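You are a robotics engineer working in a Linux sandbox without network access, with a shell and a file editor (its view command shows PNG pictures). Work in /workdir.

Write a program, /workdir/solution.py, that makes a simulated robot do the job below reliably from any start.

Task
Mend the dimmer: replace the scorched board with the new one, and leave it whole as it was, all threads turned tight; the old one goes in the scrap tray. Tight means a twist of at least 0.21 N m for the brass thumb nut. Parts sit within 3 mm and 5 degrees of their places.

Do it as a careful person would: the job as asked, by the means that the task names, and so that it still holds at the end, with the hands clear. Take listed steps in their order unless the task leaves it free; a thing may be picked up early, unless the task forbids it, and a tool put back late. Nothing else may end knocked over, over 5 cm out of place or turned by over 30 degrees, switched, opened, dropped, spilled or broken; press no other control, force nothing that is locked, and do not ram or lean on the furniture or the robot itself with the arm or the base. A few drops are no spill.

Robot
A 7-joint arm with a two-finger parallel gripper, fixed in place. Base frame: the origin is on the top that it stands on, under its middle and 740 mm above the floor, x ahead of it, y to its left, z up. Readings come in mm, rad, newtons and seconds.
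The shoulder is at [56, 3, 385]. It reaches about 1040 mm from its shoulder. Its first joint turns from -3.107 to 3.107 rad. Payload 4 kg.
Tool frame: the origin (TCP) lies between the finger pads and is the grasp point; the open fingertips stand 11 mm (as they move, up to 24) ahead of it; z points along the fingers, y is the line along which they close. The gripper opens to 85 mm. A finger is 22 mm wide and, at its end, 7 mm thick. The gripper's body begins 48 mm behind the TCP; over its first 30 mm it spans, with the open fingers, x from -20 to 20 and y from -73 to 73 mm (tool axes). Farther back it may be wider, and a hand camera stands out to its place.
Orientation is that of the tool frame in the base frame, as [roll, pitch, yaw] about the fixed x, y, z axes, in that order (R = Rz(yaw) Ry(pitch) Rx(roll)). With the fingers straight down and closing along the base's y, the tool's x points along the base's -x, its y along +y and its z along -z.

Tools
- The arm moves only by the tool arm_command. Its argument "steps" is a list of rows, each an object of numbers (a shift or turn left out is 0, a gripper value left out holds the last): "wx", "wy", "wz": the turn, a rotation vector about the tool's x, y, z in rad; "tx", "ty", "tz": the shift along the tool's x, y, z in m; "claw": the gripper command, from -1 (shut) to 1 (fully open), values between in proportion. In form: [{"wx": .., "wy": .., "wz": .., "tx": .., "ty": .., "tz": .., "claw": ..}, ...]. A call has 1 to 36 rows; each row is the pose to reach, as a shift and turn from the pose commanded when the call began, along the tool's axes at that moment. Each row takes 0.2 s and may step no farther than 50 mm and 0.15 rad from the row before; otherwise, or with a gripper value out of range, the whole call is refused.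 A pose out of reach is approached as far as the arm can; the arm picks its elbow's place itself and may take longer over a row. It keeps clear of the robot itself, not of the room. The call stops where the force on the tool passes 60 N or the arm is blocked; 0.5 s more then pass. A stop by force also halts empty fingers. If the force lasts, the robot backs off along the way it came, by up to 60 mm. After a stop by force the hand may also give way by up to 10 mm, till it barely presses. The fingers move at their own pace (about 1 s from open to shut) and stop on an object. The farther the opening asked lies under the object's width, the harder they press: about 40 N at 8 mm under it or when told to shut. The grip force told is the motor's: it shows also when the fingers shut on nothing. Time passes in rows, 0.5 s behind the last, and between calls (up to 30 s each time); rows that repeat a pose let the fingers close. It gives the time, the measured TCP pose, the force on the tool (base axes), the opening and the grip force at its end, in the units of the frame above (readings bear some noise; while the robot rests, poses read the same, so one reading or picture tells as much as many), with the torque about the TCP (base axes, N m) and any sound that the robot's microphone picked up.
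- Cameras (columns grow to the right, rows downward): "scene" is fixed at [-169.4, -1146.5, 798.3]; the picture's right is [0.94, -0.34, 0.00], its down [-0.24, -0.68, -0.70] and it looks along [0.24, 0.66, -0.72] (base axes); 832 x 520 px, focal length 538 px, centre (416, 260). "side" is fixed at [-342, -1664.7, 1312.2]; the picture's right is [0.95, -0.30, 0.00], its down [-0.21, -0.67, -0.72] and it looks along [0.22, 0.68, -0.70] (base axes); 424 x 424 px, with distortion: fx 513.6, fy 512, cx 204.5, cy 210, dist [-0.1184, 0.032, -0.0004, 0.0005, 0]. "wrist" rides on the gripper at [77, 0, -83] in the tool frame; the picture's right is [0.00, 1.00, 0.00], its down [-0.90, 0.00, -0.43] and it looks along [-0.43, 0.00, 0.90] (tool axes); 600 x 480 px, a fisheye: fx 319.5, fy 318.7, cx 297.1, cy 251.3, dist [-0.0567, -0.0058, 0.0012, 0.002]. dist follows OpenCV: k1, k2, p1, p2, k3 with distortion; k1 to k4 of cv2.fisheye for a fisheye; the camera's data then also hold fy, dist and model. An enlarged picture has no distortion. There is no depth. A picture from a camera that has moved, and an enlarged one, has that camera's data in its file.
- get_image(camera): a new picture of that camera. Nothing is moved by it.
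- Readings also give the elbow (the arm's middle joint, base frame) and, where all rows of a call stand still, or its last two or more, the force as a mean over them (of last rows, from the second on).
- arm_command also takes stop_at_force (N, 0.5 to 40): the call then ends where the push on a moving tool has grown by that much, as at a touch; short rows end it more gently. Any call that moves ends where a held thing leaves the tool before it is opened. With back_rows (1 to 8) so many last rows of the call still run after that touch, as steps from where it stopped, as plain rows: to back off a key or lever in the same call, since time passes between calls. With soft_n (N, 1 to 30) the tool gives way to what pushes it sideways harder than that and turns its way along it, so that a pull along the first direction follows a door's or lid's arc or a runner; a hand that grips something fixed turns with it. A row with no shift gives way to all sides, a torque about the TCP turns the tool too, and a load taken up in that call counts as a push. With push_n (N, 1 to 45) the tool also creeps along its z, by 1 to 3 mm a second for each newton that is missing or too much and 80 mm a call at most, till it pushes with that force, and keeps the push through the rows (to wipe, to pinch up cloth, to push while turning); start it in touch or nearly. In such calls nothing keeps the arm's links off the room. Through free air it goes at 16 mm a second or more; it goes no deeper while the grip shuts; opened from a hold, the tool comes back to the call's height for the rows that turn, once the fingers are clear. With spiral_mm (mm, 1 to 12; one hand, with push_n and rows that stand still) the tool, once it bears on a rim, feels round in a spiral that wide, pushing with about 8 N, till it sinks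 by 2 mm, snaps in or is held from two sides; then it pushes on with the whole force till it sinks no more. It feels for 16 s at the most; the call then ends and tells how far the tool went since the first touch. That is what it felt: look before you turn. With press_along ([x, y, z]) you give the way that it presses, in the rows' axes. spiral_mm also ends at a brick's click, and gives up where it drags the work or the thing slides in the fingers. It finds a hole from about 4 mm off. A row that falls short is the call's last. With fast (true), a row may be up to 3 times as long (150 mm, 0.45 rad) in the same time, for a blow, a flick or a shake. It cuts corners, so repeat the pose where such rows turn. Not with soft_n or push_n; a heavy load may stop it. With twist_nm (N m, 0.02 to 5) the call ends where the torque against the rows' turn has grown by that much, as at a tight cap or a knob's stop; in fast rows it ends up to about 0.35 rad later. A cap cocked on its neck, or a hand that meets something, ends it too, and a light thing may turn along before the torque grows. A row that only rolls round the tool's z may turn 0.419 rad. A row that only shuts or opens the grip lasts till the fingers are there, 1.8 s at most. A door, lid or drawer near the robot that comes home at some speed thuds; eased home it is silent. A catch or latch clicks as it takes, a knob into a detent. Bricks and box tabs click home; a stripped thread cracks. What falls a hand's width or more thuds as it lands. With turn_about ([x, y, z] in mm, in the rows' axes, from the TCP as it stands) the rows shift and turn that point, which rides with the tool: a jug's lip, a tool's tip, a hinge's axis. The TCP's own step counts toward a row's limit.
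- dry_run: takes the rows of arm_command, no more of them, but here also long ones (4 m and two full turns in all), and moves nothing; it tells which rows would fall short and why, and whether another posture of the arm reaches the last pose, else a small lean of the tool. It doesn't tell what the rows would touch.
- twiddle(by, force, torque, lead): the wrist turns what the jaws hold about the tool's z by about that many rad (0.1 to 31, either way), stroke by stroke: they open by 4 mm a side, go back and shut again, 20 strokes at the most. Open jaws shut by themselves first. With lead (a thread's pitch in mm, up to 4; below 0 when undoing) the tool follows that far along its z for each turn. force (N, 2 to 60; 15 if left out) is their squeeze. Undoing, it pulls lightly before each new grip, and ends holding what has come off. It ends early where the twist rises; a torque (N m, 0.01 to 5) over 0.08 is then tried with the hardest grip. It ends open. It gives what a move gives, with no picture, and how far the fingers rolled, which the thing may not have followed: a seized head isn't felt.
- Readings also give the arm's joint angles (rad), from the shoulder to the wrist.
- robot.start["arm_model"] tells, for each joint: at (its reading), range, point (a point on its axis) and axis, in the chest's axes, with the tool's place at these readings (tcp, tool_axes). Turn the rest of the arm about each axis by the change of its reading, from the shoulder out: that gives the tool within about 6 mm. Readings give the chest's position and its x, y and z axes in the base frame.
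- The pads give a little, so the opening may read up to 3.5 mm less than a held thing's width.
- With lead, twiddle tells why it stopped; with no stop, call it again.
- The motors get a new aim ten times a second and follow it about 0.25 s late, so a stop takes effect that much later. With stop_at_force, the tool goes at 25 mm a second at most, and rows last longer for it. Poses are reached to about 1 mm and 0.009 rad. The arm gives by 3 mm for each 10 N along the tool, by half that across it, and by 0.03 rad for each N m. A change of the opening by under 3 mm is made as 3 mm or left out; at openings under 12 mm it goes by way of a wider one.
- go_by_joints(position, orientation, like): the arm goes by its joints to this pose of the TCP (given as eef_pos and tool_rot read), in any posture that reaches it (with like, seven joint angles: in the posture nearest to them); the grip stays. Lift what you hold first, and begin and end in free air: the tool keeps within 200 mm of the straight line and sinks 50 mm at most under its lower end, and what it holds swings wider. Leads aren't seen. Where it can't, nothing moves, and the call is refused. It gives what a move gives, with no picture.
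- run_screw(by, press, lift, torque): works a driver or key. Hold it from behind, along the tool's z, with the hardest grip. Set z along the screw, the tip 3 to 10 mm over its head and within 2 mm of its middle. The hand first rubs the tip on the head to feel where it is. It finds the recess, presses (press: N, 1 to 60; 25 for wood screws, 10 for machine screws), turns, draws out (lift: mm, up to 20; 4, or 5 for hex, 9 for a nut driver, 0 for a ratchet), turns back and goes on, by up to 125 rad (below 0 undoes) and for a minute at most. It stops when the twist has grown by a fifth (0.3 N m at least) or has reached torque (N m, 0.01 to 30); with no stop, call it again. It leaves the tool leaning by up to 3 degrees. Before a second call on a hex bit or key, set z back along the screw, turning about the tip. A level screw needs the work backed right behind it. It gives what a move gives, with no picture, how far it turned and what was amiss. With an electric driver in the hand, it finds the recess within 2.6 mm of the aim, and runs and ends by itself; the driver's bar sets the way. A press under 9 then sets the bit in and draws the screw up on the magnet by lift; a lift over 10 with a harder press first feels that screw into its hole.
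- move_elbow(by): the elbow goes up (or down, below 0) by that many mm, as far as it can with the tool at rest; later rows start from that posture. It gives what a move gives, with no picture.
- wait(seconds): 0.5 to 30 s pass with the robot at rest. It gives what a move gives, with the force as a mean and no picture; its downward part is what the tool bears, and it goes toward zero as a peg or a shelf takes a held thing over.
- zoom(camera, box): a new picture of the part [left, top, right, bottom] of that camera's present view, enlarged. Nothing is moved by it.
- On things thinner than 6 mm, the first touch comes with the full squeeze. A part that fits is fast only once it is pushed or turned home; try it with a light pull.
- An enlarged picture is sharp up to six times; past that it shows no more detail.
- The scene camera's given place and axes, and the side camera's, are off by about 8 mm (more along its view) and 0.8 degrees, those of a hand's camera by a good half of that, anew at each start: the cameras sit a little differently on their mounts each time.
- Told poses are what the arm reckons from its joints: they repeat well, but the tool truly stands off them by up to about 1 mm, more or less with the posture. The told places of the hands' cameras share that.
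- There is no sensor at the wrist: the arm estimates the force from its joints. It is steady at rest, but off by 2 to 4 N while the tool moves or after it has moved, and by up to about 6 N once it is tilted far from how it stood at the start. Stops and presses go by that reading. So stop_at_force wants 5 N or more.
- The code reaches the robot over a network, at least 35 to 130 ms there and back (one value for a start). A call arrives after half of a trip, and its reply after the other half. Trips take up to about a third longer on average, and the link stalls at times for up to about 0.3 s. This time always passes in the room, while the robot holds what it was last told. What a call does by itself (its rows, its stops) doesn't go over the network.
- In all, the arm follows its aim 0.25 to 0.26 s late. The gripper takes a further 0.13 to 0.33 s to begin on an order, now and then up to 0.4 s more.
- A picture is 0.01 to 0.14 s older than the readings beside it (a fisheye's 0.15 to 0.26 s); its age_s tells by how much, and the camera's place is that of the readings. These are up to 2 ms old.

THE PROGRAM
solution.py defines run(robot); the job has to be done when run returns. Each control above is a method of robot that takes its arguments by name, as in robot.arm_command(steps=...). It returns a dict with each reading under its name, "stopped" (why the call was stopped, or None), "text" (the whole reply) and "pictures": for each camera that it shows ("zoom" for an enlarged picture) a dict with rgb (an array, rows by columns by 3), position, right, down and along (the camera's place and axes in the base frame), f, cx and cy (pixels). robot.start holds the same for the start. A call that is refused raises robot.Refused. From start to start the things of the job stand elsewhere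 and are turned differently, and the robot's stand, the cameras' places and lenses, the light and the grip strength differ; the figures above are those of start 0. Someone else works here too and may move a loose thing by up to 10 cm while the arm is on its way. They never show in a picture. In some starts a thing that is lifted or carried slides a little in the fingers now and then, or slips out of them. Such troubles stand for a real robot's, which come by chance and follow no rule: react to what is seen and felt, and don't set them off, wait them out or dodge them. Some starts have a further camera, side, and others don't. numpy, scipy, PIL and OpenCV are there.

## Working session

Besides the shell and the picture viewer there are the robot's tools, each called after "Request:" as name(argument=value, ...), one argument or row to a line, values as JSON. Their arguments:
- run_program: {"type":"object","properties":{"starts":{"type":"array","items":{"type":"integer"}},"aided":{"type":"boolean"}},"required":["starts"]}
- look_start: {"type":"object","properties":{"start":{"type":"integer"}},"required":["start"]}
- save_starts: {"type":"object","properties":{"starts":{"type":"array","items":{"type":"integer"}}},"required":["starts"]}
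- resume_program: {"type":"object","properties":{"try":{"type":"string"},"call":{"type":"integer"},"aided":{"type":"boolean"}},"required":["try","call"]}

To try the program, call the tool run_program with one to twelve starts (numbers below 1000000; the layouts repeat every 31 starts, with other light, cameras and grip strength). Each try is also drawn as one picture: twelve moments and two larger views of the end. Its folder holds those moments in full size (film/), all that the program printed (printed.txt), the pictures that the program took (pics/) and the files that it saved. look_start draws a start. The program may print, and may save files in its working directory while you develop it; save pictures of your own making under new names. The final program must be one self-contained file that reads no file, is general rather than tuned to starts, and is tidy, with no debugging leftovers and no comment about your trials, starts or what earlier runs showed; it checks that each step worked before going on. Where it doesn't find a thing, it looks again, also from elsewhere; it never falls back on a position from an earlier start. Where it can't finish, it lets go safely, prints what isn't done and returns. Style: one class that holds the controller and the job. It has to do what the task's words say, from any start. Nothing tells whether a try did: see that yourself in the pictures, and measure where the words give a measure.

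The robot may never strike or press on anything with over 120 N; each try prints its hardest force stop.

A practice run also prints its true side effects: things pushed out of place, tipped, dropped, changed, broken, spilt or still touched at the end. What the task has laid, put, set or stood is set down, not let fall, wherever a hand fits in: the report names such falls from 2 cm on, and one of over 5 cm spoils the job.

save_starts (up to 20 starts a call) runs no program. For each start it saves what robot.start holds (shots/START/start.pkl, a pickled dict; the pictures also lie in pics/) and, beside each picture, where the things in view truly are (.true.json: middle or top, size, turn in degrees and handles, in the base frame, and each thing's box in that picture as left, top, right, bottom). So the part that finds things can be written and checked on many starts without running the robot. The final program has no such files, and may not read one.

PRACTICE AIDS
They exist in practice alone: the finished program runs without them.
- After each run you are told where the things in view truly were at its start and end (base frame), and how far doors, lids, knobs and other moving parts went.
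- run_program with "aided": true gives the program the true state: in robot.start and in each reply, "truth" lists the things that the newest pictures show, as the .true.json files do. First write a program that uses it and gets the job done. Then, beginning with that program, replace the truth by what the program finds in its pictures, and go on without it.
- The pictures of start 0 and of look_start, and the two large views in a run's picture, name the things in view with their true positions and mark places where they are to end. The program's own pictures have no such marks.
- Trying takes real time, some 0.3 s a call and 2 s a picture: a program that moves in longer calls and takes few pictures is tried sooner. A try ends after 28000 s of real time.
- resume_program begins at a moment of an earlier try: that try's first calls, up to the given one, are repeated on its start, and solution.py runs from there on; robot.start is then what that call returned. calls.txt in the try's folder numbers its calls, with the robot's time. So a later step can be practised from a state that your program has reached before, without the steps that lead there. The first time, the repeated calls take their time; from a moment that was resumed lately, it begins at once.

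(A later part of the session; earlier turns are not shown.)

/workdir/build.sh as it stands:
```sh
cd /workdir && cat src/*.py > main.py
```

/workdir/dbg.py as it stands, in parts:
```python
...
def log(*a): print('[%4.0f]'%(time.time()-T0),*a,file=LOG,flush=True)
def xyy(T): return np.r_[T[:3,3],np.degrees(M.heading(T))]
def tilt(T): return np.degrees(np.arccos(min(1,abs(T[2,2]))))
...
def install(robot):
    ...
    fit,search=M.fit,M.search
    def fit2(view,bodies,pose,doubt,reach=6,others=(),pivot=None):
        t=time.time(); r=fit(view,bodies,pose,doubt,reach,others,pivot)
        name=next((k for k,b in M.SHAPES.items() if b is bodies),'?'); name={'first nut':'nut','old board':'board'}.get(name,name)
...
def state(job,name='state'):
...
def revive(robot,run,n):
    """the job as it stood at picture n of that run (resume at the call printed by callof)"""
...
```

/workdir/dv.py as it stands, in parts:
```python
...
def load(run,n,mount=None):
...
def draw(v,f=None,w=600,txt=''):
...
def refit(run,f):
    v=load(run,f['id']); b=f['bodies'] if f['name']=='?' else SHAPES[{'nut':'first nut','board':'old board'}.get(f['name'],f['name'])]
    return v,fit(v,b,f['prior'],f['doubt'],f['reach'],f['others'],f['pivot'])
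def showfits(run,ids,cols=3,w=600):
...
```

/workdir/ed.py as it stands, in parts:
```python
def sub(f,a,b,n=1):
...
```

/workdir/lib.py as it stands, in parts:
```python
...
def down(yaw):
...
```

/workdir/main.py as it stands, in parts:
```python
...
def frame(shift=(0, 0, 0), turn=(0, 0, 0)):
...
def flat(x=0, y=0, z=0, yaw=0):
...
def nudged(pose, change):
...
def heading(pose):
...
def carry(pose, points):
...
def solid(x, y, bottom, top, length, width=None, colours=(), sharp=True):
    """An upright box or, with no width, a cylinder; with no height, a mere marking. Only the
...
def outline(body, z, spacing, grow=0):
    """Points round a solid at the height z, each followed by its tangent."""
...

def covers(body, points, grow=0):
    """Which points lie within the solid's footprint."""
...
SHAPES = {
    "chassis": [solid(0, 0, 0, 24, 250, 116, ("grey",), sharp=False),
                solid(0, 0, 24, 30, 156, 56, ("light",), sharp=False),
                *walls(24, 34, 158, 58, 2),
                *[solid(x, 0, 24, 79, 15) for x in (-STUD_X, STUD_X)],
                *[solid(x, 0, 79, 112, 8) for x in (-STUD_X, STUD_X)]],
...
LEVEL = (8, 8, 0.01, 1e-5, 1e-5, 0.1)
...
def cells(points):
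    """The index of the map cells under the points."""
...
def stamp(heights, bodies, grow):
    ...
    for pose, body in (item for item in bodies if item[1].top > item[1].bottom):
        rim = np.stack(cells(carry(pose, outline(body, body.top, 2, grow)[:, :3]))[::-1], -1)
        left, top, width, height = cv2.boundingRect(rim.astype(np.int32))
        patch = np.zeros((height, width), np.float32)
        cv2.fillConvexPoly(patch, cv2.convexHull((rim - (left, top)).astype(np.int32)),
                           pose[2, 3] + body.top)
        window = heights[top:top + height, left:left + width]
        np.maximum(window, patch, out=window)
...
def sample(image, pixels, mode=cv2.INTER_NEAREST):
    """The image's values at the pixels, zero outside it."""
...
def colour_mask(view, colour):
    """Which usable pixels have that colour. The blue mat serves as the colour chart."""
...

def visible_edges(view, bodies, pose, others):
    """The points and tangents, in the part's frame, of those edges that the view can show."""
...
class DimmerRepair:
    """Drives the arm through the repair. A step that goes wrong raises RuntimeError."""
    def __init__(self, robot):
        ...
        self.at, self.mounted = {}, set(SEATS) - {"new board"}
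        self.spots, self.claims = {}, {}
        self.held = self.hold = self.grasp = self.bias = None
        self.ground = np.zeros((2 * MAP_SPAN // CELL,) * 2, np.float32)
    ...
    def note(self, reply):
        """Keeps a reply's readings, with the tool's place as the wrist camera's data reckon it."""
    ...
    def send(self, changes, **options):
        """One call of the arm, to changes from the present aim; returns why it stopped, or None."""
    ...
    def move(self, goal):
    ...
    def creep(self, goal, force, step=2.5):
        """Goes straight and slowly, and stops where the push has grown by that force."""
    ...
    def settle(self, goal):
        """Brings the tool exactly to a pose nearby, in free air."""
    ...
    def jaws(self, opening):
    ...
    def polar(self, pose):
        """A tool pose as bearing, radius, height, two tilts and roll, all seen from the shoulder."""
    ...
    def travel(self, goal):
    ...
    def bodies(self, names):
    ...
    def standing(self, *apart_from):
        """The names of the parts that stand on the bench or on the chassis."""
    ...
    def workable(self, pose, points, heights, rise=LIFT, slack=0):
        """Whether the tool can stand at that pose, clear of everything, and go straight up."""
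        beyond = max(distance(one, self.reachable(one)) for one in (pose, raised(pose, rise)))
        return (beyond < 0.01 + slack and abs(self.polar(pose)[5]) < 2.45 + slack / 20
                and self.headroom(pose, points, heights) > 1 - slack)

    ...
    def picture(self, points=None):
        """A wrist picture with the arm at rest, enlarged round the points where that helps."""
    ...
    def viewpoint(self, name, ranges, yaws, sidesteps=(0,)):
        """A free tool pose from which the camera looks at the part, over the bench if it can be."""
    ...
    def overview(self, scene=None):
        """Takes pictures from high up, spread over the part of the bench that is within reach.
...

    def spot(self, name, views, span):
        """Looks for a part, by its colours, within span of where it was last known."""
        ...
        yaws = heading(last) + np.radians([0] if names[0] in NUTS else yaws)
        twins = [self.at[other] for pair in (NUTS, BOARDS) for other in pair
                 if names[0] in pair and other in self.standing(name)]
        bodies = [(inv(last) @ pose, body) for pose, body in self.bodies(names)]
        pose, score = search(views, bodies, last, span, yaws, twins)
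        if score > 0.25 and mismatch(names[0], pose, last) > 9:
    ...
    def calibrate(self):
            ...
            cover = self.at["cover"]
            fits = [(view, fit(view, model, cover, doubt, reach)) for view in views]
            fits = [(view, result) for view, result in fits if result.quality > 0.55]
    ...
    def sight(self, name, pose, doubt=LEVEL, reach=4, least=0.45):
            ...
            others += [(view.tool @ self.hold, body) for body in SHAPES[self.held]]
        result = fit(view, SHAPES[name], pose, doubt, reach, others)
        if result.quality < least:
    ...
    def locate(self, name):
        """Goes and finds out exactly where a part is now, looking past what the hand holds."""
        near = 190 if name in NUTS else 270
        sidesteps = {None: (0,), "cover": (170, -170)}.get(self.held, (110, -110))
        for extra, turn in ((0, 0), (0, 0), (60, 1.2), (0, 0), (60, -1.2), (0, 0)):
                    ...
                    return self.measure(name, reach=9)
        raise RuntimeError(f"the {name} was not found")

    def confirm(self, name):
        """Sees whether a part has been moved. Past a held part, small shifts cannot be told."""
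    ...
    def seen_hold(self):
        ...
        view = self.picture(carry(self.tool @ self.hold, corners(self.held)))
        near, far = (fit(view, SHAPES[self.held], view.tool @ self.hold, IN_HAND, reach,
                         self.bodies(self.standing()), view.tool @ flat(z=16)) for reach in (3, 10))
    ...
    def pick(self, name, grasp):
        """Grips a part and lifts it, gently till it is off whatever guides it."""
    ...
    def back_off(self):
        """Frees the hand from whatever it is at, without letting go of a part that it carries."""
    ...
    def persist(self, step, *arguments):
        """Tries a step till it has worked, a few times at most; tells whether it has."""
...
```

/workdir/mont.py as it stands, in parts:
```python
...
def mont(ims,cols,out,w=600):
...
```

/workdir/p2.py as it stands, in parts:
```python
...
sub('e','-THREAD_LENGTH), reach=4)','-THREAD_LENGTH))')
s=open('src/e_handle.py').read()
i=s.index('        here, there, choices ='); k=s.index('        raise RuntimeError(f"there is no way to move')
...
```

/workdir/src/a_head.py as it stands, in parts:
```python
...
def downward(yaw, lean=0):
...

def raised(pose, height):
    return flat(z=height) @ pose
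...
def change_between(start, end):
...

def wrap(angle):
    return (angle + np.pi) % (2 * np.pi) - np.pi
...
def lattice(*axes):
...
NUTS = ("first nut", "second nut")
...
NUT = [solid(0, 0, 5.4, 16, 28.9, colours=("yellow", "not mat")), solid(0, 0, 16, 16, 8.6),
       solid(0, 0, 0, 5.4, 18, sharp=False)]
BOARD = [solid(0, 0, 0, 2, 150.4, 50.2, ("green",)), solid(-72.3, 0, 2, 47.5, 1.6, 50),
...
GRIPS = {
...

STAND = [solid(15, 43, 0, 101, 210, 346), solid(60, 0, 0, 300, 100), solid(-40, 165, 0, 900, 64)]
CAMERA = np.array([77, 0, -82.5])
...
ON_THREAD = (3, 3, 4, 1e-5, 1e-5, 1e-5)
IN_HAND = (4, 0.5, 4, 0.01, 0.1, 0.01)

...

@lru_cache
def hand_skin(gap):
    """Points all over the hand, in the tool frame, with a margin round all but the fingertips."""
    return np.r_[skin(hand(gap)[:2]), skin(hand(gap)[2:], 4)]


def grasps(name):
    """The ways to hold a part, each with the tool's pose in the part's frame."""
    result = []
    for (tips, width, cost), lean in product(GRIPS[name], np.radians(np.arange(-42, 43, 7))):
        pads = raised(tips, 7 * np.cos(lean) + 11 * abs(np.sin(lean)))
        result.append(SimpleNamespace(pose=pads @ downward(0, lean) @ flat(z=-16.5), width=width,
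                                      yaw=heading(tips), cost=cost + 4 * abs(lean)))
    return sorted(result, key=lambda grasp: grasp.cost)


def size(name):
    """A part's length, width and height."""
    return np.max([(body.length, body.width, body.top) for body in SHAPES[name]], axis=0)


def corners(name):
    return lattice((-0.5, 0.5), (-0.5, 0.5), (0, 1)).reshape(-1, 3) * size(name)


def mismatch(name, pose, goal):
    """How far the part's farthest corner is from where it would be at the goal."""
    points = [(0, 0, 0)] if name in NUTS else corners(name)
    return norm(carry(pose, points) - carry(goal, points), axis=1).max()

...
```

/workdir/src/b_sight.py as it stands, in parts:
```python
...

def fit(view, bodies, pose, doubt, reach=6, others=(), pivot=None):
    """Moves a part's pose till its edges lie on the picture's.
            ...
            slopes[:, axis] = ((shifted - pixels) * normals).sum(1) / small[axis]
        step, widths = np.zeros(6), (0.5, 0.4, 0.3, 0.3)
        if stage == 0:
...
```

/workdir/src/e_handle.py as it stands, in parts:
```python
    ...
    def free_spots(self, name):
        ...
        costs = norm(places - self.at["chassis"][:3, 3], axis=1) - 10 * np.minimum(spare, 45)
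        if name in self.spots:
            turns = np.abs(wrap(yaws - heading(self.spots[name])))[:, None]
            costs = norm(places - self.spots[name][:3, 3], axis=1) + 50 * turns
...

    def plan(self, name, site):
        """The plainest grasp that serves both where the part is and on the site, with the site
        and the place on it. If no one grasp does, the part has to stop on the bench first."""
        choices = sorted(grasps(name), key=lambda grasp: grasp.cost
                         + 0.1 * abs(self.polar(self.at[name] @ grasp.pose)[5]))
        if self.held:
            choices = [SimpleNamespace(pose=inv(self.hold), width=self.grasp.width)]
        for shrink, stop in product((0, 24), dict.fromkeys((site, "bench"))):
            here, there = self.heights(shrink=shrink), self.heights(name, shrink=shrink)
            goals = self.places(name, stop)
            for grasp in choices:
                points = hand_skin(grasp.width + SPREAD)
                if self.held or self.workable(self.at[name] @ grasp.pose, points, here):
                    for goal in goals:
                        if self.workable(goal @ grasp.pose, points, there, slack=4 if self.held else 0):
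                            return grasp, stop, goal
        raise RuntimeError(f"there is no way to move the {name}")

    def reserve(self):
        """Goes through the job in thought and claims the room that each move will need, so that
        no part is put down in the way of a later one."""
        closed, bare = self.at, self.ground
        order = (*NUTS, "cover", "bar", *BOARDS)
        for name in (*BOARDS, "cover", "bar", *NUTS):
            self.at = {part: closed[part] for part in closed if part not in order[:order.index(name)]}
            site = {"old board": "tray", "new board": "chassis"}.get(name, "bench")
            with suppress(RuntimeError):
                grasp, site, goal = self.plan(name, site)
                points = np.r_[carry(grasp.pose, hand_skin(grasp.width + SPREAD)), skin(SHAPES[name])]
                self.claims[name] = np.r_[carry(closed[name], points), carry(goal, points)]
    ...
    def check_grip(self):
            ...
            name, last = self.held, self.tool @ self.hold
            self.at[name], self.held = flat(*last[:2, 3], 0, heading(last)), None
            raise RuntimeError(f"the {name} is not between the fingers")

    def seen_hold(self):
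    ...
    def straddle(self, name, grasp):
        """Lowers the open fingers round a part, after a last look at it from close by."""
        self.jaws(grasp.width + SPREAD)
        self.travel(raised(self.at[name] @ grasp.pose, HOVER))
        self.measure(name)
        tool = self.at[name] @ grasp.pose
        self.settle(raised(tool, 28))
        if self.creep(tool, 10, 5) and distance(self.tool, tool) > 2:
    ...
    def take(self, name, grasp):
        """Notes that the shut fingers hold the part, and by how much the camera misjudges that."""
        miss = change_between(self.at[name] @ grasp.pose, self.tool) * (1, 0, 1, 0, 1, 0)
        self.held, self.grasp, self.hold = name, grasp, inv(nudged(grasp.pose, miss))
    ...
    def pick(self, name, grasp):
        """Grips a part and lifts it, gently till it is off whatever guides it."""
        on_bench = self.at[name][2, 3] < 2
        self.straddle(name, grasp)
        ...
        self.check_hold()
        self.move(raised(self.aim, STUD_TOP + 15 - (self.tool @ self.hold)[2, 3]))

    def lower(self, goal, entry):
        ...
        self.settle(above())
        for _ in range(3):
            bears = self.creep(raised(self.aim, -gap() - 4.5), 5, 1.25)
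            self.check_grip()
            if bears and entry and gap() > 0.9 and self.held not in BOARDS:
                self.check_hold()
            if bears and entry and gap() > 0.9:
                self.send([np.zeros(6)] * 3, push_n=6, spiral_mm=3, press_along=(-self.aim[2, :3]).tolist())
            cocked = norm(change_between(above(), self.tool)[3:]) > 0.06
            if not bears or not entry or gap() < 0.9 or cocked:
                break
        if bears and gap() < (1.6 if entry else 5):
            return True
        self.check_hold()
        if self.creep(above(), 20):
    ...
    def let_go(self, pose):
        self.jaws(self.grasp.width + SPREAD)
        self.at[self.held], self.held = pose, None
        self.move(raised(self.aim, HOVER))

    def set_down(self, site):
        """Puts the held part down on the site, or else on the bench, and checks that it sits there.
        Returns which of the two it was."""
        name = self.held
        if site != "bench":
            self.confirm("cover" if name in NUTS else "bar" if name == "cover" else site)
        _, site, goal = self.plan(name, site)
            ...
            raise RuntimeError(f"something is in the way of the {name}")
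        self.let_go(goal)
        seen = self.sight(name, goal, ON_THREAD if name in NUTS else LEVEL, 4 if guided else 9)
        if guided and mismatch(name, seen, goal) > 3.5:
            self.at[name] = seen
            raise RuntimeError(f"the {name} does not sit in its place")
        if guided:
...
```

View /workdir/v/a.png

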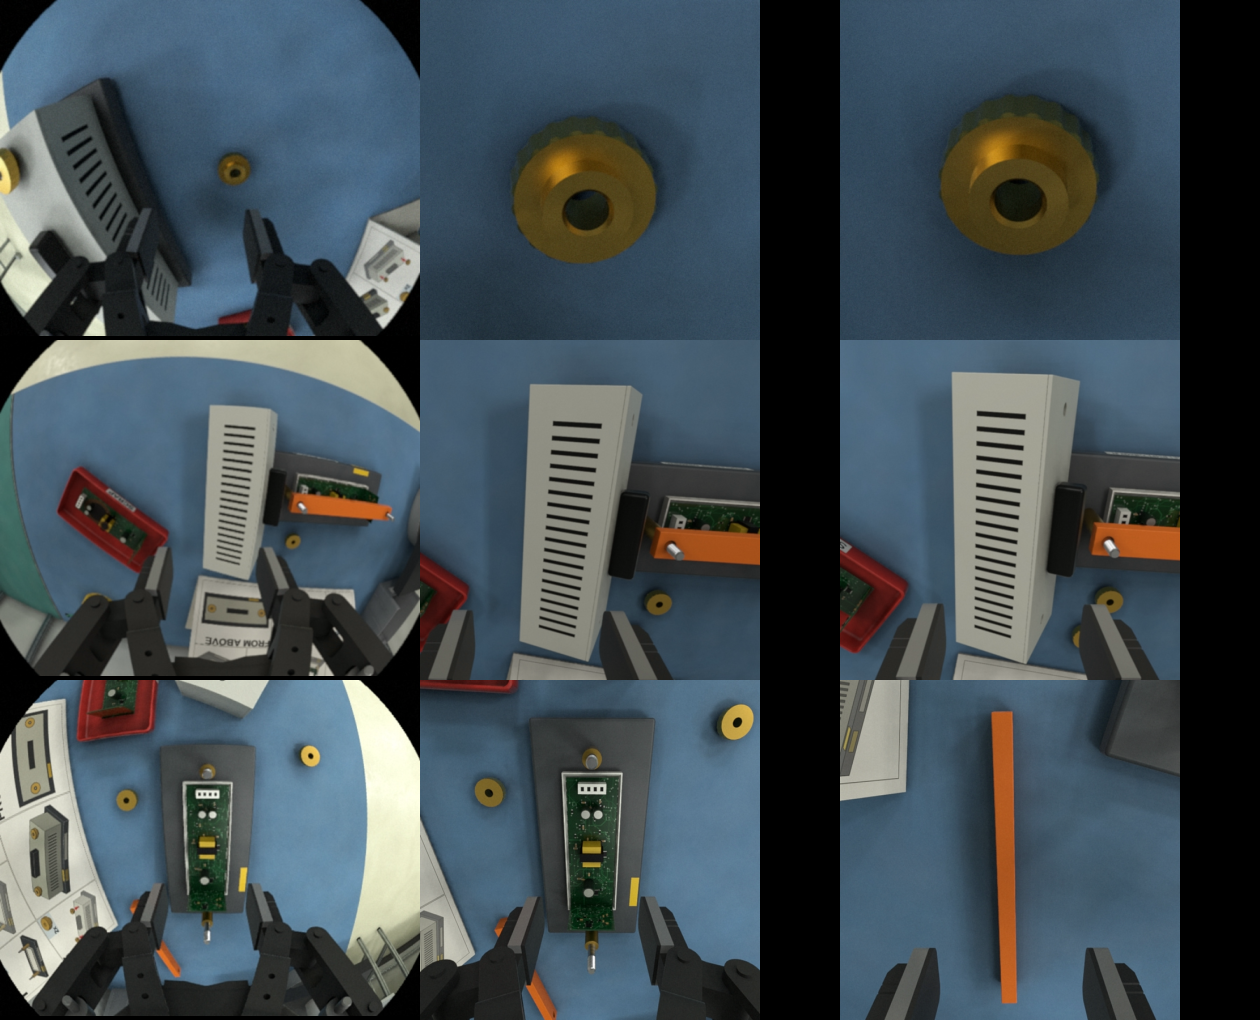

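```bash
cd /workdir && rm -rf src_v031 && cp -r src src_v031 && cat ed.py && python - <<'E'
from ed import sub
s=open('src/b_sight.py').read()
i=s.index('def fit(view, bodies')
s=s[:i]+'''def edge_evidence(view, bodies, others, pose, pivot, reach):
    """The part's edges in one view: its visible edge points, their candidates in the picture, and
    how far each point moves across its edge for each shift and turn of the pivot frame."""
    edges = visible_edges(view, bodies, pose, others)
    if len(edges) < 12:
        return None
    pixels, normals, offsets, strength = edge_candidates(view, edges, pose, reach)
    slopes = np.empty((len(edges), 6))
    for axis, small in enumerate(np.diag([0.1] * 3 + [0.001] * 3)):
        shifted = project(view, carry(nudged(pivot, small) @ inv(pivot) @ pose, edges[:, :3]))
        slopes[:, axis] = ((shifted - pixels) * normals).sum(1) / small[axis]
    return edges, pixels, normals, offsets, strength, slopes


def fit(views, bodies, pose, doubt, reach=6, others=(), pivot=None):
    """Moves a part's pose till its edges lie on the pictures'.

    doubt is how far the pose may be off in each shift and turn of the pivot frame (by default a
    level one along the part). The result holds the pose, the edge points with the pixels and
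    normals at which they were seen, and as its quality the share found of those edges that fix
    the part lengthwise or of those that fix it crosswise, whichever is less.
    """
    pivot = flat(*pose[:3, 3], heading(pose)) if pivot is None else pivot
    within, doubt, change = inv(pivot) @ pose, np.array(doubt, float), np.zeros(6)
    for stage, span in enumerate((reach, 2, 1)):
        moved = nudged(pivot, change)
        evidence = [edge_evidence(view, bodies, others, moved @ within, moved, 1.3 * span) for view in views]
        if not any(evidence):
            return SimpleNamespace(pose=pose, quality=0)
        edges, pixels, normals, offsets, strength, slopes = map(np.concatenate, zip(*filter(None, evidence)))
        pixel_size = np.median(norm(normals, axis=1))
'''+s[s.index('        step, widths = np.zeros(6), (0.5, 0.4'):]
open('src/b_sight.py','w').write(s)
sub('d','fit(view, model,','fit([view], model,')
sub('d','fit(view, SHAPES[name]','fit([view], SHAPES[name]')
sub('e','fit(view, SHAPES[self.held]','fit([view], SHAPES[self.held]')
sub('a','''        rim = np.stack(cells(carry(pose, outline(body, body.top, 2, grow)[:, :3]))[::-1], -1)
        left, top, width, height = cv2.boundingRect(rim.astype(np.int32))
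        patch = np.zeros((height, width), np.float32)
        cv2.fillConvexPoly(patch, cv2.convexHull((rim - (left, top)).astype(np.int32)),
                           pose[2, 3] + body.top)
''','''        points = carry(pose, rims(body, 2, grow, 0))
        hull = cv2.convexHull(np.stack(cells(points)[::-1], -1).astype(np.int32))
        left, top, width, height = cv2.boundingRect(hull)
        patch = np.zeros((height, width), np.float32)
        cv2.fillConvexPoly(patch, hull - (left, top), points[:, 2].max())
''')
sub('a','''def covers(body''','''def rims(body, spacing, grow=0, stretch=0):
    """Points round a solid's bottom and top, moved outward by grow and apart by stretch."""
    ends = body.bottom - stretch, body.top + stretch
    return np.vstack([outline(body, z, spacing, grow)[:, :3] for z in ends])


def covers(body''')
E
sed -i 's/def fit2(view,bodies,pose,doubt,reach=6,others=(),pivot=None):/def fit2(views,bodies,pose,doubt,reach=6,others=(),pivot=None):/; s/t=time.time(); r=fit(view,bodies/view=views[-1]; t=time.time(); r=fit(views,bodies/' dbg.py
sed -i 's/return v,fit(v,b,/return v,fit([v],b,/' dv.py
sh build.sh; cat > t_hub.py <<'E'
from dv import *
views=[load('031_start28',n) for n in (99,100)]
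P=flat(168.9,646.7,16)@frame(turn=(np.pi,0,0))
for wb in (5.4,6,7,8):
  for hub in (17,18,19):
    B=[solid(0,0,wb,16,28.9),solid(0,0,0,wb,hub,sharp=False),solid(0,0,0,0,hub),solid(0,0,0,0,10)]
    r=fit(views,B,P,LEVEL,4); print(wb,hub,'%.2f'%r.quality,xyy(r.pose)[:3])
B=[solid(0,0,6,16,28.9),solid(0,0,0,6,18,sharp=False),solid(0,0,0,0,18),solid(0,0,0,0,10)]
mont([draw(v,fit([v],B,P,LEVEL,4),600) for v in views],2,'v/a.png',600)
E
python t_hub.py
```

```text
def sub(f,a,b,n=1):
    f='/workdir/src/'+{'a':'a_head','b':'b_sight','c':'c_arm','d':'d_survey','e':'e_handle','f':'f_nuts','g':'g_job'}[f]+'.py' if len(f)==1 else f
    s=open(f).read(); assert s.count(a)==n,(f,a,s.count(a)); open(f,'w').write(s.replace(a,b))
5.4 17 0.87 [169.16 645.06  16.  ]
5.4 18 0.88 [169.09 644.89  16.  ]
5.4 19 0.81 [169.04 644.89  16.  ]
6 17 0.86 [169.14 644.87  16.  ]
6 18 0.88 [169.1  644.75  16.  ]
6 19 0.84 [169.05 644.67  16.  ]
7 17 0.75 [169.01 644.45  16.  ]
7 18 0.85 [169.02 644.48  16.  ]
7 19 0.80 [169.   644.31  16.  ]
8 17 0.56 [168.9  644.18  16.  ]
8 18 0.70 [168.95 644.4   16.  ]
8 19 0.72 [168.89 643.94  16.  ]
```

View /workdir/v/a.png

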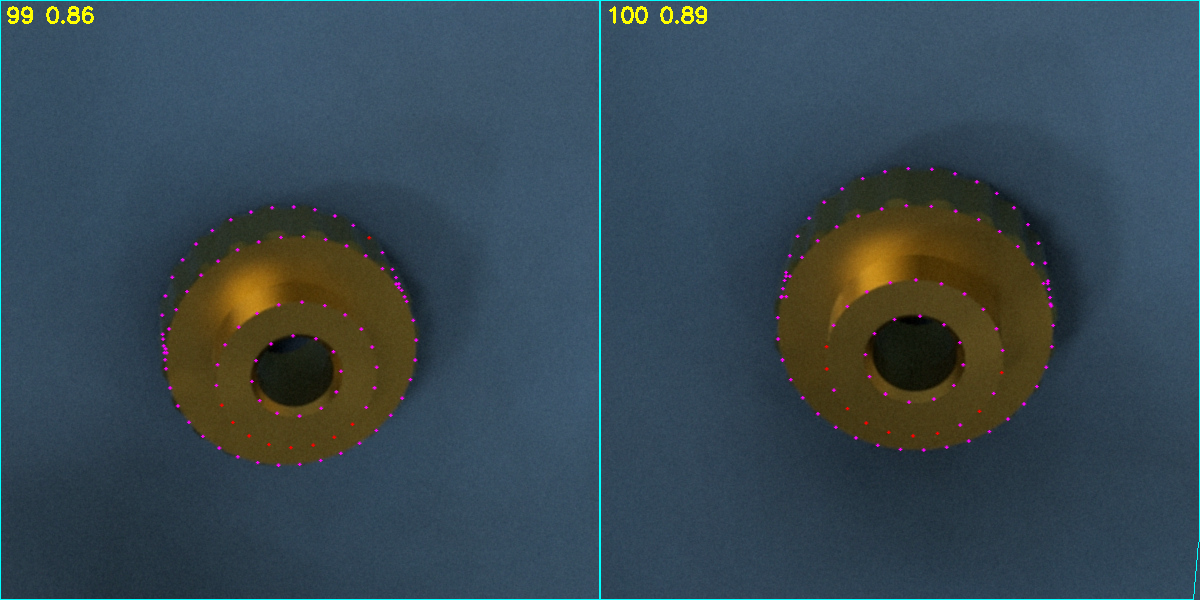

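```bash
cd /workdir && python - <<'E'
from ed import sub
sub('a','''def wrap(angle):''','''def tilt(pose):
    return np.arccos(np.clip(pose[2, 2], -1, 1))


def backed(tool, length):
    """The tool drawn back that far, as nearly upward as the plane of its finger pads allows."""
    way = np.array([0, 0, 1]) - tool[:3, 1] * tool[2, 1]
    return flat(*length * way / norm(way)) @ tool


def wrap(angle):''')
sub('a','''def raised(pose, height):''','''def rolled(degrees, y=0, z=0):
    return frame((0, y, z), (np.radians(degrees), 0, 0))


def raised(pose, height):''')
sub('a','''       solid(0, 0, 0, 5.4, 18, sharp=False)]''','''       solid(0, 0, 0, 5.4, 18, sharp=False), solid(0, 0, 0, 0, 18), solid(0, 0, 0, 0, 10)]''')
sub('a','''STAND = [''','''# The same for a part that lies on its side or on its back, each with the frame that it lies in.
SIDE_GRIPS = {
    "cover": [(rolled(-90 * side, 23 * side, 35.5), 71) for side in (-1, 1)],
    "bar": [(rolled(-90 * side, side, 5.9), 11.8) for side in (-1, 1)],
    **dict.fromkeys(BOARDS, [(rolled(-90 * side, 2 * side, 11.5), 23) for side in (-1, 1)]
                    + [(rolled(180, 0, 8), 50.2)]),
    **dict.fromkeys(NUTS, [(rolled(-90 * side, -7 * side, 10.7) @ flat(yaw=np.pi / 2), 29.5)
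                           for side in (-1, 1)]
                    + [(rolled(180, 0, 14) @ flat(yaw=turn * np.pi / 6), 29.5) for turn in range(6)]),
}
# How many degrees from upright a fallen part may be let go: it topples or is turned on from there.
RELEASES = {"cover": (0, 32, 90), "bar": (0, 45, 54, 90), **dict.fromkeys(NUTS, (0, 90, 180)),
            **dict.fromkeys(BOARDS, (0, 45, 60, 90, 110, 180))}

STAND = [''')
sub('a','''IN_HAND = ''','''FREE = (6, 6, 6, 0.2, 0.2, 0.2)
IN_HAND = ''')
s=open('src/a_head.py').read()
i,k=s.index('def grasps(name):'),s.index('def size(name):')
s=s[:i]+'''@lru_cache
def grasps(name, fallen=False):
    """The ways to hold a part, each with the tool's pose in the part's frame and the axis about
    which the hand can turn the part over."""
    grips, result = GRIPS[name], []
    if fallen:
        grips = grips + [(tips @ flat(yaw=yaw), width, 0)
                         for tips, width in SIDE_GRIPS[name] for yaw in (0, np.pi)]
    leans = np.radians(np.arange(-56 if fallen else -42, 43, 7))
    for (tips, width, cost), lean in product(grips, leans):
        pads = tips @ flat(z=7 * np.cos(lean) + 11 * abs(np.sin(lean)))
        pose, opening = pads @ downward(0, lean) @ flat(z=-16.5), min(width + SPREAD, 85)
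        points = carry(pose, hand_skin(opening))
        if not any((covers(body, points, 3) & (body.bottom < points[:, 2]) & (points[:, 2] < body.top + 1)).any()
                   for body in SHAPES[name] if body.top > body.bottom):
            result.append(SimpleNamespace(
                pose=pose, width=width, opening=opening, yaw=heading(tips), cost=cost + 4 * abs(lean),
                axis=tips[:3, 1] if name in NUTS else np.array([1, 0, 0])))
    return sorted(result, key=lambda grasp: grasp.cost)


def lying(name, turn):
    """The pose of a part that is turned out of the upright, over the origin and touching down."""
    attitude = frame(turn=turn)
    points = carry(attitude, np.vstack([rims(body, 4) for body in SHAPES[name]]))
    return flat(*-(points.min(0) + points.max(0))[:2] / 2, -points[:, 2].min()) @ attitude


'''+s[k:]
open('src/a_head.py','w').write(s)
sub('b','''def visible_edges(''','''def search_fallen(views, name, near, span, shunned=()):
    """The pose, in any attitude and within span of near, at which a part's main body is covered
    with its colour in all the views while the colour ends round it. A swarm of guesses is bred
    for it. Which way round the body lies is left open."""
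    body, random = SHAPES[name][0], np.random.default_rng(0)
    middle = flat(z=-(body.bottom + body.top) / 2)
    inner, outer = (carry(middle, rims(body, body.width / 3, grow, grow)) for grow in (-1.5, 5))
    masks = [np.mean([colour_mask(view, colour) for colour in body.colours], axis=0, dtype=np.float32)
             for view in views]

    def share(points):
        pixels = [project(view, points) for view in views]
        votes = sum(sample(mask, spots) for mask, spots in zip(masks, pixels))
        return (votes + 0.1) / (sum(sample(view.usable, spots) for view, spots in zip(views, pixels)) + 0.3)

    axis = np.linspace(-span, span, 81)
    places = lattice(near[0, 3] + axis, near[1, 3] + axis, np.arange(3, 180, 6)).reshape(-1, 3)
    shares = share(places)
    places = random.choice(places[shares > 0.85 * shares.max()], 4000)
    turns = Rotation.from_euler("xyz", random.uniform(-1, 1, places.shape) * (np.pi, 0.5, np.pi))
    for scatter in np.geomspace(1, 0.08, 12):
        inside, around = (points @ turns.inv().as_matrix() + places[:, None] for points in (inner, outer))
        scores = share(inside).mean(1) - 0.7 * share(around).mean(1) + np.minimum(inside[..., 2].min(1), 0) / 40
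        for pose in shunned:
            scores[norm(places - pose[:3, 3], axis=1) < 25] = -9
        best = np.argsort(-scores)[:50]
        parents = np.tile(best, 24)
        steps = scatter * random.normal(size=(len(parents), 6)) * (np.arange(len(parents)) >= len(best))[:, None]
        steps *= np.r_[np.array([body.length, body.width, body.width]) ** 0.5, 8 / body.width, [8 / body.length] * 2]
        places = places[parents] + turns[parents].apply(steps[:, :3])
        turns = turns[parents] * Rotation.from_rotvec(steps[:, 3:])
    return frame(places[0], turns[0].as_rotvec())


def visible_edges(''')

sub('c','''        self.spots, self.claims = {}, {}
''','''        self.fallen, self.spots, self.claims = set(), {}, {}
''')
sub('c','''        return (beyond < 0.01 + slack and abs(self.polar(pose)[5]) < 2.45 + slack / 20
''','''        roll_limit = 2.45 if pose[2, 2] < -0.7 else 1.6
        return (beyond < 0.01 + slack and abs(self.polar(pose)[5]) < roll_limit + slack / 20
''')

sub('d','''        twins = [self.at[other] for pair in (NUTS, BOARDS) for other in pair
                 if names[0] in pair and other in self.standing(name)]
''','')
sub('d','span, yaws, twins)','span, yaws, self.twins(names[0]))')
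sub('d','''    def spot(self''','''    def twins(self, name):
        """The poses of the parts that look like that one."""
        return [self.at[other] for pair in (NUTS, BOARDS) for other in pair
                if name in pair and other in self.standing(name)]

    def spot(self''')
sub('d','''        near = 190 if name in NUTS else 270
''','''        if name in self.fallen:
            return self.locate_fallen(name)
        near = 190 if name in NUTS or self.held in NUTS else 270
''')
sub('d','''        raise RuntimeError(f"the {name} was not found")

''','''        if name in SEATS and name not in self.mounted:
            self.fallen.add(name)
        raise RuntimeError(f"the {name} was not found")

    def look_round(self, name, turn, enlarged):
        """Pictures of a part from three sides."""
        ranges, views = 250 + size(name)[0] / 2 + np.array([0, 70, 140]), []
        for side in (-1.9, 0, 1.9):
            yaws = self.polar(self.at[name])[0] + turn + side * np.array([1, 0.6, 0.3])
            self.travel(self.viewpoint(name, ranges, yaws))
            views.append(self.picture(carry(self.at[name], corners(name)) if enlarged else None))
        return views

    def locate_fallen(self, name):
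        """Finds a part that has fallen, in whatever attitude it lies and on whatever."""
        main = SHAPES[name][0]
        middle = flat(z=-(main.bottom + main.top) / 2)
        for turn, span in ((0, 150), (0.4, 650), (-0.4, 150)):
            views = self.overview() if span > 150 else self.look_round(name, turn, False)
            self.at[name] = search_fallen(views, name, self.at[name], span, self.twins(name)) @ middle
            views = self.look_round(name, -turn, name in NUTS)
            centre = search_fallen(views, name, self.at[name], 60, self.twins(name))
            others, results = self.bodies(self.standing(name)), []
            for roll, yaw in product((0, 90, 180, 270), (0, np.pi)):
                rough = fit(views, SHAPES[name], centre @ rolled(roll) @ flat(yaw=yaw) @ middle, FREE, 7, others)
                results.append(fit(views, SHAPES[name], rough.pose, FREE, 4, others))
            best = max(results, key=lambda result: result.quality)
            if best.quality > 0.5:
                pose = best.pose
                if name in NUTS:
                    pose = pose @ flat(yaw=np.arctan2(-pose[2, 0], pose[2, 1]))
                if tilt(pose) < 0.1 and abs(pose[2, 3]) < 2.5:
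                    pose = flat(*pose[:2, 3], 0, heading(pose))
                    self.fallen.discard(name)
                self.at[name] = pose
                return
        raise RuntimeError(f"the fallen {name} was not found")

''')

sub('e','''        if name in self.spots:
            turns''','''        if name in self.fallen:
            costs = costs / 10 - np.minimum(margins, 140)
        elif name in self.spots:
            turns''')
s=open('src/e_handle.py').read()
i,k=s.index('    def plan(self'),s.index('    def reserve(')
s=s[:i]+'''    def plan(self, name, site):
        """The plainest grasp that serves both where the part is and on the site, with the site
        and the place on it. If no one grasp does, the part has to stop on the bench first; a
        fallen part is put there as nearly upright as the hand can turn it."""
        choices = sorted(grasps(name, name in self.fallen), key=lambda grasp: grasp.cost
                         + 0.1 * abs(self.polar(self.at[name] @ grasp.pose)[5]))
        if self.held:
            choices = [SimpleNamespace(**{**vars(self.grasp), "pose": inv(self.hold)})]
        stops = [(site, 0), ("bench", 0)]
        if name in self.fallen:
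            stops = [("bench", angle) for angle in np.radians(RELEASES[name])]
        slack = 4 if self.held else 0
        for shrink, (stop, angle) in product((0, 24), dict.fromkeys(stops)):
            heights, spots = self.heights(name, shrink=shrink), self.places(name, stop)
            for grasp, side in product(choices, {angle, -angle}):
                points = hand_skin(grasp.opening)
                if self.held or self.workable(self.at[name] @ grasp.pose, points, heights):
                    attitude = lying(name, side * grasp.axis)
                    if carry(attitude @ grasp.pose, points)[:, 2].min() < 1 - slack:
                        continue
                    for spot in spots:
                        if self.workable(spot @ attitude @ grasp.pose, points, heights, slack=slack):
                            return grasp, stop, spot @ attitude
        raise RuntimeError(f"there is no way to move the {name}")

'''+s[k:]
open('src/e_handle.py','w').write(s)
sub('e','hand_skin(grasp.width + SPREAD)), skin','hand_skin(grasp.opening)), skin')
sub('e','''            self.at[name], self.held = flat(*last[:2, 3], 0, heading(last)), None
''','''            self.at[name], self.held = flat(*last[:2, 3], 0, heading(last)), None
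            self.fallen.add(name)
''')
sub('e','''        self.jaws(grasp.width + SPREAD)
        self.travel(raised(self.at[name] @ grasp.pose, HOVER))''','''        self.jaws(grasp.opening)
        self.travel(backed(self.at[name] @ grasp.pose, HOVER))''')
sub('e','self.settle(raised(tool, 28))','self.settle(backed(tool, 28))')
sub('e','''        miss = change_between(self.at[name] @''','''        if abs(self.gap - grasp.width) > 5:
            raise RuntimeError(f"the fingers missed the {name}")
        miss = change_between(self.at[name] @''')
sub('e','on_bench = self.at[name][2, 3] < 2','on_bench = carry(self.at[name], corners(name))[:, 2].min() < 2.5')
sub('e','''        self.move(raised(self.aim, STUD_TOP + 15 - (self.tool @ self.hold)[2, 3]))''','''        self.move(raised(self.aim, max(STUD_TOP + 15 - (self.tool @ self.hold)[2, 3], 0)))''')
sub('e','''        self.jaws(self.grasp.width + SPREAD)
        self.at[self.held], self.held = pose, None
        self.move(raised(self.aim, HOVER))''','''        self.jaws(self.grasp.opening)
        self.at[self.held], self.held = pose, None
        self.move(backed(self.aim, HOVER))''')
sub('e','''            bears = self.creep(raised(self.aim, -gap() - 4.5), 5, 1.25)
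            self.check_grip()
            if bears and entry and gap() > 0.9 and self.held not in BOARDS:
                self.check_hold()
            if bears and entry and gap() > 0.9:
                self.send([np.zeros(6)] * 3, push_n=6, spiral_mm=3, press_along=(-self.aim[2, :3]).tolist())
            cocked = norm(change_between(above(), self.tool)[3:]) > 0.06
            if not bears or not entry or gap() < 0.9 or cocked:
                break
        if bears and gap() < (1.6 if entry else 5):
            return True
''','''            self.creep(raised(self.aim, -gap() - 6), 5, 1.25)
            self.check_grip()
            if entry and gap() > 0.9 and self.held not in BOARDS:
                self.check_hold()
            if entry and gap() > 0.9:
                self.send([np.zeros(6)] * 3, push_n=6, spiral_mm=3, press_along=(-self.aim[2, :3]).tolist())
            cocked = norm(change_between(above(), self.tool)[3:]) > 0.06
            if not entry or gap() < 0.9 or cocked:
                break
        if -4 < gap() < (1.6 if entry else 5):
            return True
''')
sub('e','''        self.let_go(goal)
        seen =''','''        self.let_go(goal)
        if tilt(goal) > 0.01:
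            return None
        self.fallen.discard(name)
        seen =''')
sub('e','''        Returns which of the two it was."""''','''        Returns which of the two it was, or None if the part is not yet upright."""''')
sub('e','''        if site != "bench":
            self.confirm(''','''        if site != "bench" and name not in self.fallen:
            self.confirm(''')
sub('e','''        for _ in range(3):
            if not self.held:
                if site == "chassis" and name not in NUTS:''','''        for _ in range(5):
            if not self.held:
                if site == "chassis" and name not in NUTS and name not in self.fallen:''')
sub('f','''self.jaws(grasp.width + SPREAD)''','''self.jaws(grasp.opening)''')
E
sh build.sh; cat > t_g.py <<'E'
from dv import *
import time
for n in ('cover','bar','new board','first nut'):
    t=time.time(); print(n,len(grasps(n)),len(GRIPS[n])*13,len(grasps(n,True)),'%.1fs'%(time.time()-t),lying(n,(0,0,0))[:3,3])
    for start in (90,180):
        here=lying(n,(np.radians(start),0,0)); G=[g for g in grasps(n,True) if carry(here@g.pose,hand_skin(g.opening))[:,2].min()>1 and (here@g.pose)[2,2]<-0.4]
        for a in range(0,181,5):
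            ok=[(g,s) for g in G for s in (-1,1) if carry(lying(n,s*np.radians(a)*g.axis)@g.pose,hand_skin(g.opening))[:,2].min()>1]
            if ok: g,s=ok[0]; print('  from',start,len(G),'grasps; best',a,len(ok),'tool tilt pick %.0f release %.0f'%tuple(180-np.degrees(tilt(p@g.pose)) for p in (here,lying(n,s*np.radians(a)*g.axis))),'w',g.width); break
E
python t_g.py
```

```text
cover 26 26 76 0.1s [0. 0. 0.]
  from 90 24 grasps; best 20 10 tool tilt pick 0 release 70 w 71
bar 26 26 80 0.0s [0. 0. 0.]
  from 90 26 grasps; best 60 22 tool tilt pick 0 release 30 w 11.8
new board 100 104 203 0.2s [0. 0. 0.]
  from 90 42 grasps; best 0 18 tool tilt pick 62 release 28 w 22.3
  from 180 30 grasps; best 125 36 tool tilt pick 0 release 55 w 50.2
first nut 156 156 420 0.2s [0. 0. 0.]
  from 90 36 grasps; best 0 6 tool tilt pick 62 release 28 w 29.5
  from 180 156 grasps; best 75 12 tool tilt pick 42 release 63 w 29.5
```

```bash
cd /workdir && python - <<'E'
from ed import sub
sub('a','''    return [*[solid(0, side * (gap / 2 + 5)''','''    link = min(40, 73.5 - gap / 2)
    return [*[solid(0, side * (gap / 2 + 5)''')
sub('a','''solid(0, side * (gap / 4 + 37), -90, tip - 52, 38, 73 - gap / 2)''','''solid(0, side * (gap + link) / 2, -90, tip - 52, 38, link)''')
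sub('a','''            solid(0, 0, -100, -58, 40, 84), solid(0, 0, -300, -85, 84),
''','''            solid(0, 0, -100, -58, 40, 84), solid(0, 0, -90, -48, 38, 146), solid(0, 0, -300, -85, 84),
''')
sub('a','''side, 5.9), 11.8)''','''3 * side, 5.9), 11.8)''')
sub('a''','''for side in (-1, 1)]
                    + [(rolled(180, 0, 8), 50.2)]),''','''for side in (-1, 1)]),''')
sub('a','''(0, 45, 54, 90), **dict.fromkeys(NUTS, (0, 90, 180)),
            **dict.fromkeys(BOARDS, (0, 45, 60, 90, 110, 180))}''','''(0, 53, 90), **dict.fromkeys(BOARDS, (0, 50, 90)),
            **dict.fromkeys(NUTS, (0, 90, 180))}''')
sub('c','''        roll_limit = 2.45 if pose[2, 2] < -0.7 else 1.6
''','''        roll_limit = np.interp(np.pi - tilt(pose), (0.75, 0.85, 1.03, 1.05), (2.45, 1.6, 1.6, -9))
''')
E
sh build.sh; python t_g.py
cat > drops.py <<'E'
import sys; sys.path.insert(0,'/workdir')
import dbg, main as M, numpy as np, json
from contextlib import suppress
def drop(j,spy,name,height,roll=0,pitch=0,where=None):
    dbg.log('DROP',name,height,roll,pitch,where)
    j.locate(name); j.pick(name,j.plan(name,'bench')[0])
    p=j.at[name]
    if where is not None: p=j.at['chassis']@M.flat(*where[:2],0,np.radians(where[2]))
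    p=M.flat(*p[:2,3],height,M.heading(p))
    tool=p@M.inv(j.hold); j.travel(M.raised(tool,10)); 
    g=j.aim@M.frame(turn=np.radians((roll,pitch,0))); j.move(g)
    j.jaws(min(j.grasp.width+35,85)); j.note(spy.wait(seconds=1))
    with suppress(RuntimeError): j.check_grip()
    j.back_off()
def report(j,spy,name):
    key={'cover':'cover','bar':'bar','new board':'new board','old board':'scorched'}.get(name,'nut')
    T=[t for t in (spy.truth or []) if key in t['name']]
    T.sort(key=lambda t:np.hypot(*(np.array(t['centre'][:2])-j.at[name][:2,3])))
    c=M.carry(j.at[name],(0,0,M.size(name)[2]/2))
    dbg.log('FOUND',name,c,'yaw %.0f tilt %.0f'%(np.degrees(M.heading(j.at[name])),np.degrees(M.tilt(j.at[name]))),'| truth',T and (T[0]['centre'],T[0]['yaw'],T[0]['tilt']))
def trials(j,spy,todo):
    lf=M.DimmerRepair.locate_fallen
    def lf2(self,name):
        dbg.log('locate_fallen',name)
        try: lf(self,name)
        finally: report(self,spy,name)
    M.DimmerRepair.locate_fallen=lf2
    for t in todo:
        try: drop(j,spy,*t)
        except RuntimeError as e: print('drop failed',t,e); dbg.state(j); return
        ok=j.persist(j.transfer,t[0],'bench'); print(t,ok); report(j,spy,t[0]); dbg.state(j)
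        if not ok: return
E
cat > solution.py <<'E'
import sys; sys.path.insert(0,'/workdir')
import dbg, drops
def run(robot):
    j=dbg.revive(robot,'031_start26',PIC)
    drops.trials(j,j.robot,[('first nut',60,0,-50),('bar',60,45,0),('cover',70,50,0)])
E
python lg.py 031_start26 'put_on new board' 6 | cut -c1-150
```

```text
cover 26 26 76 0.1s [0. 0. 0.]
  from 90 24 grasps; best 20 10 tool tilt pick 0 release 70 w 71
bar 26 26 80 0.0s [0. 0. 0.]
  from 90 26 grasps; best 55 6 tool tilt pick 0 release 35 w 11.8
new board 104 104 179 0.2s [0. 0. 0.]
  from 90 44 grasps; best 0 20 tool tilt pick 62 release 28 w 22.3
first nut 156 156 420 0.3s [0. 0. 0.]
  from 90 36 grasps; best 0 6 tool tilt pick 62 release 28 w 29.5
  from 180 156 grasps; best 75 12 tool tilt pick 42 release 63 w 29.5
put_on new board
locate chassis
 #246 15 t 475.7 [479.0,100.5,201.4] F [0.6,-0.3,-0.3] gap 44.1 0.0  m [ 0.2 -1.4 0.8 -3.9 -1.3 9.8]
 fit p050 chassis q 0.71 n 441 [460.24 82.13 0. 46.72] change [-0.06 0.04 0. -0. 0. -0.04]
locate new board
 #249 14 t 480.8 [220.4,176.3,215.8] F [0.6,0.5,-1.6] gap 44.1 0.0  m [-0.4 -2.9 1.3 -4.2 6.3 5.9]
```

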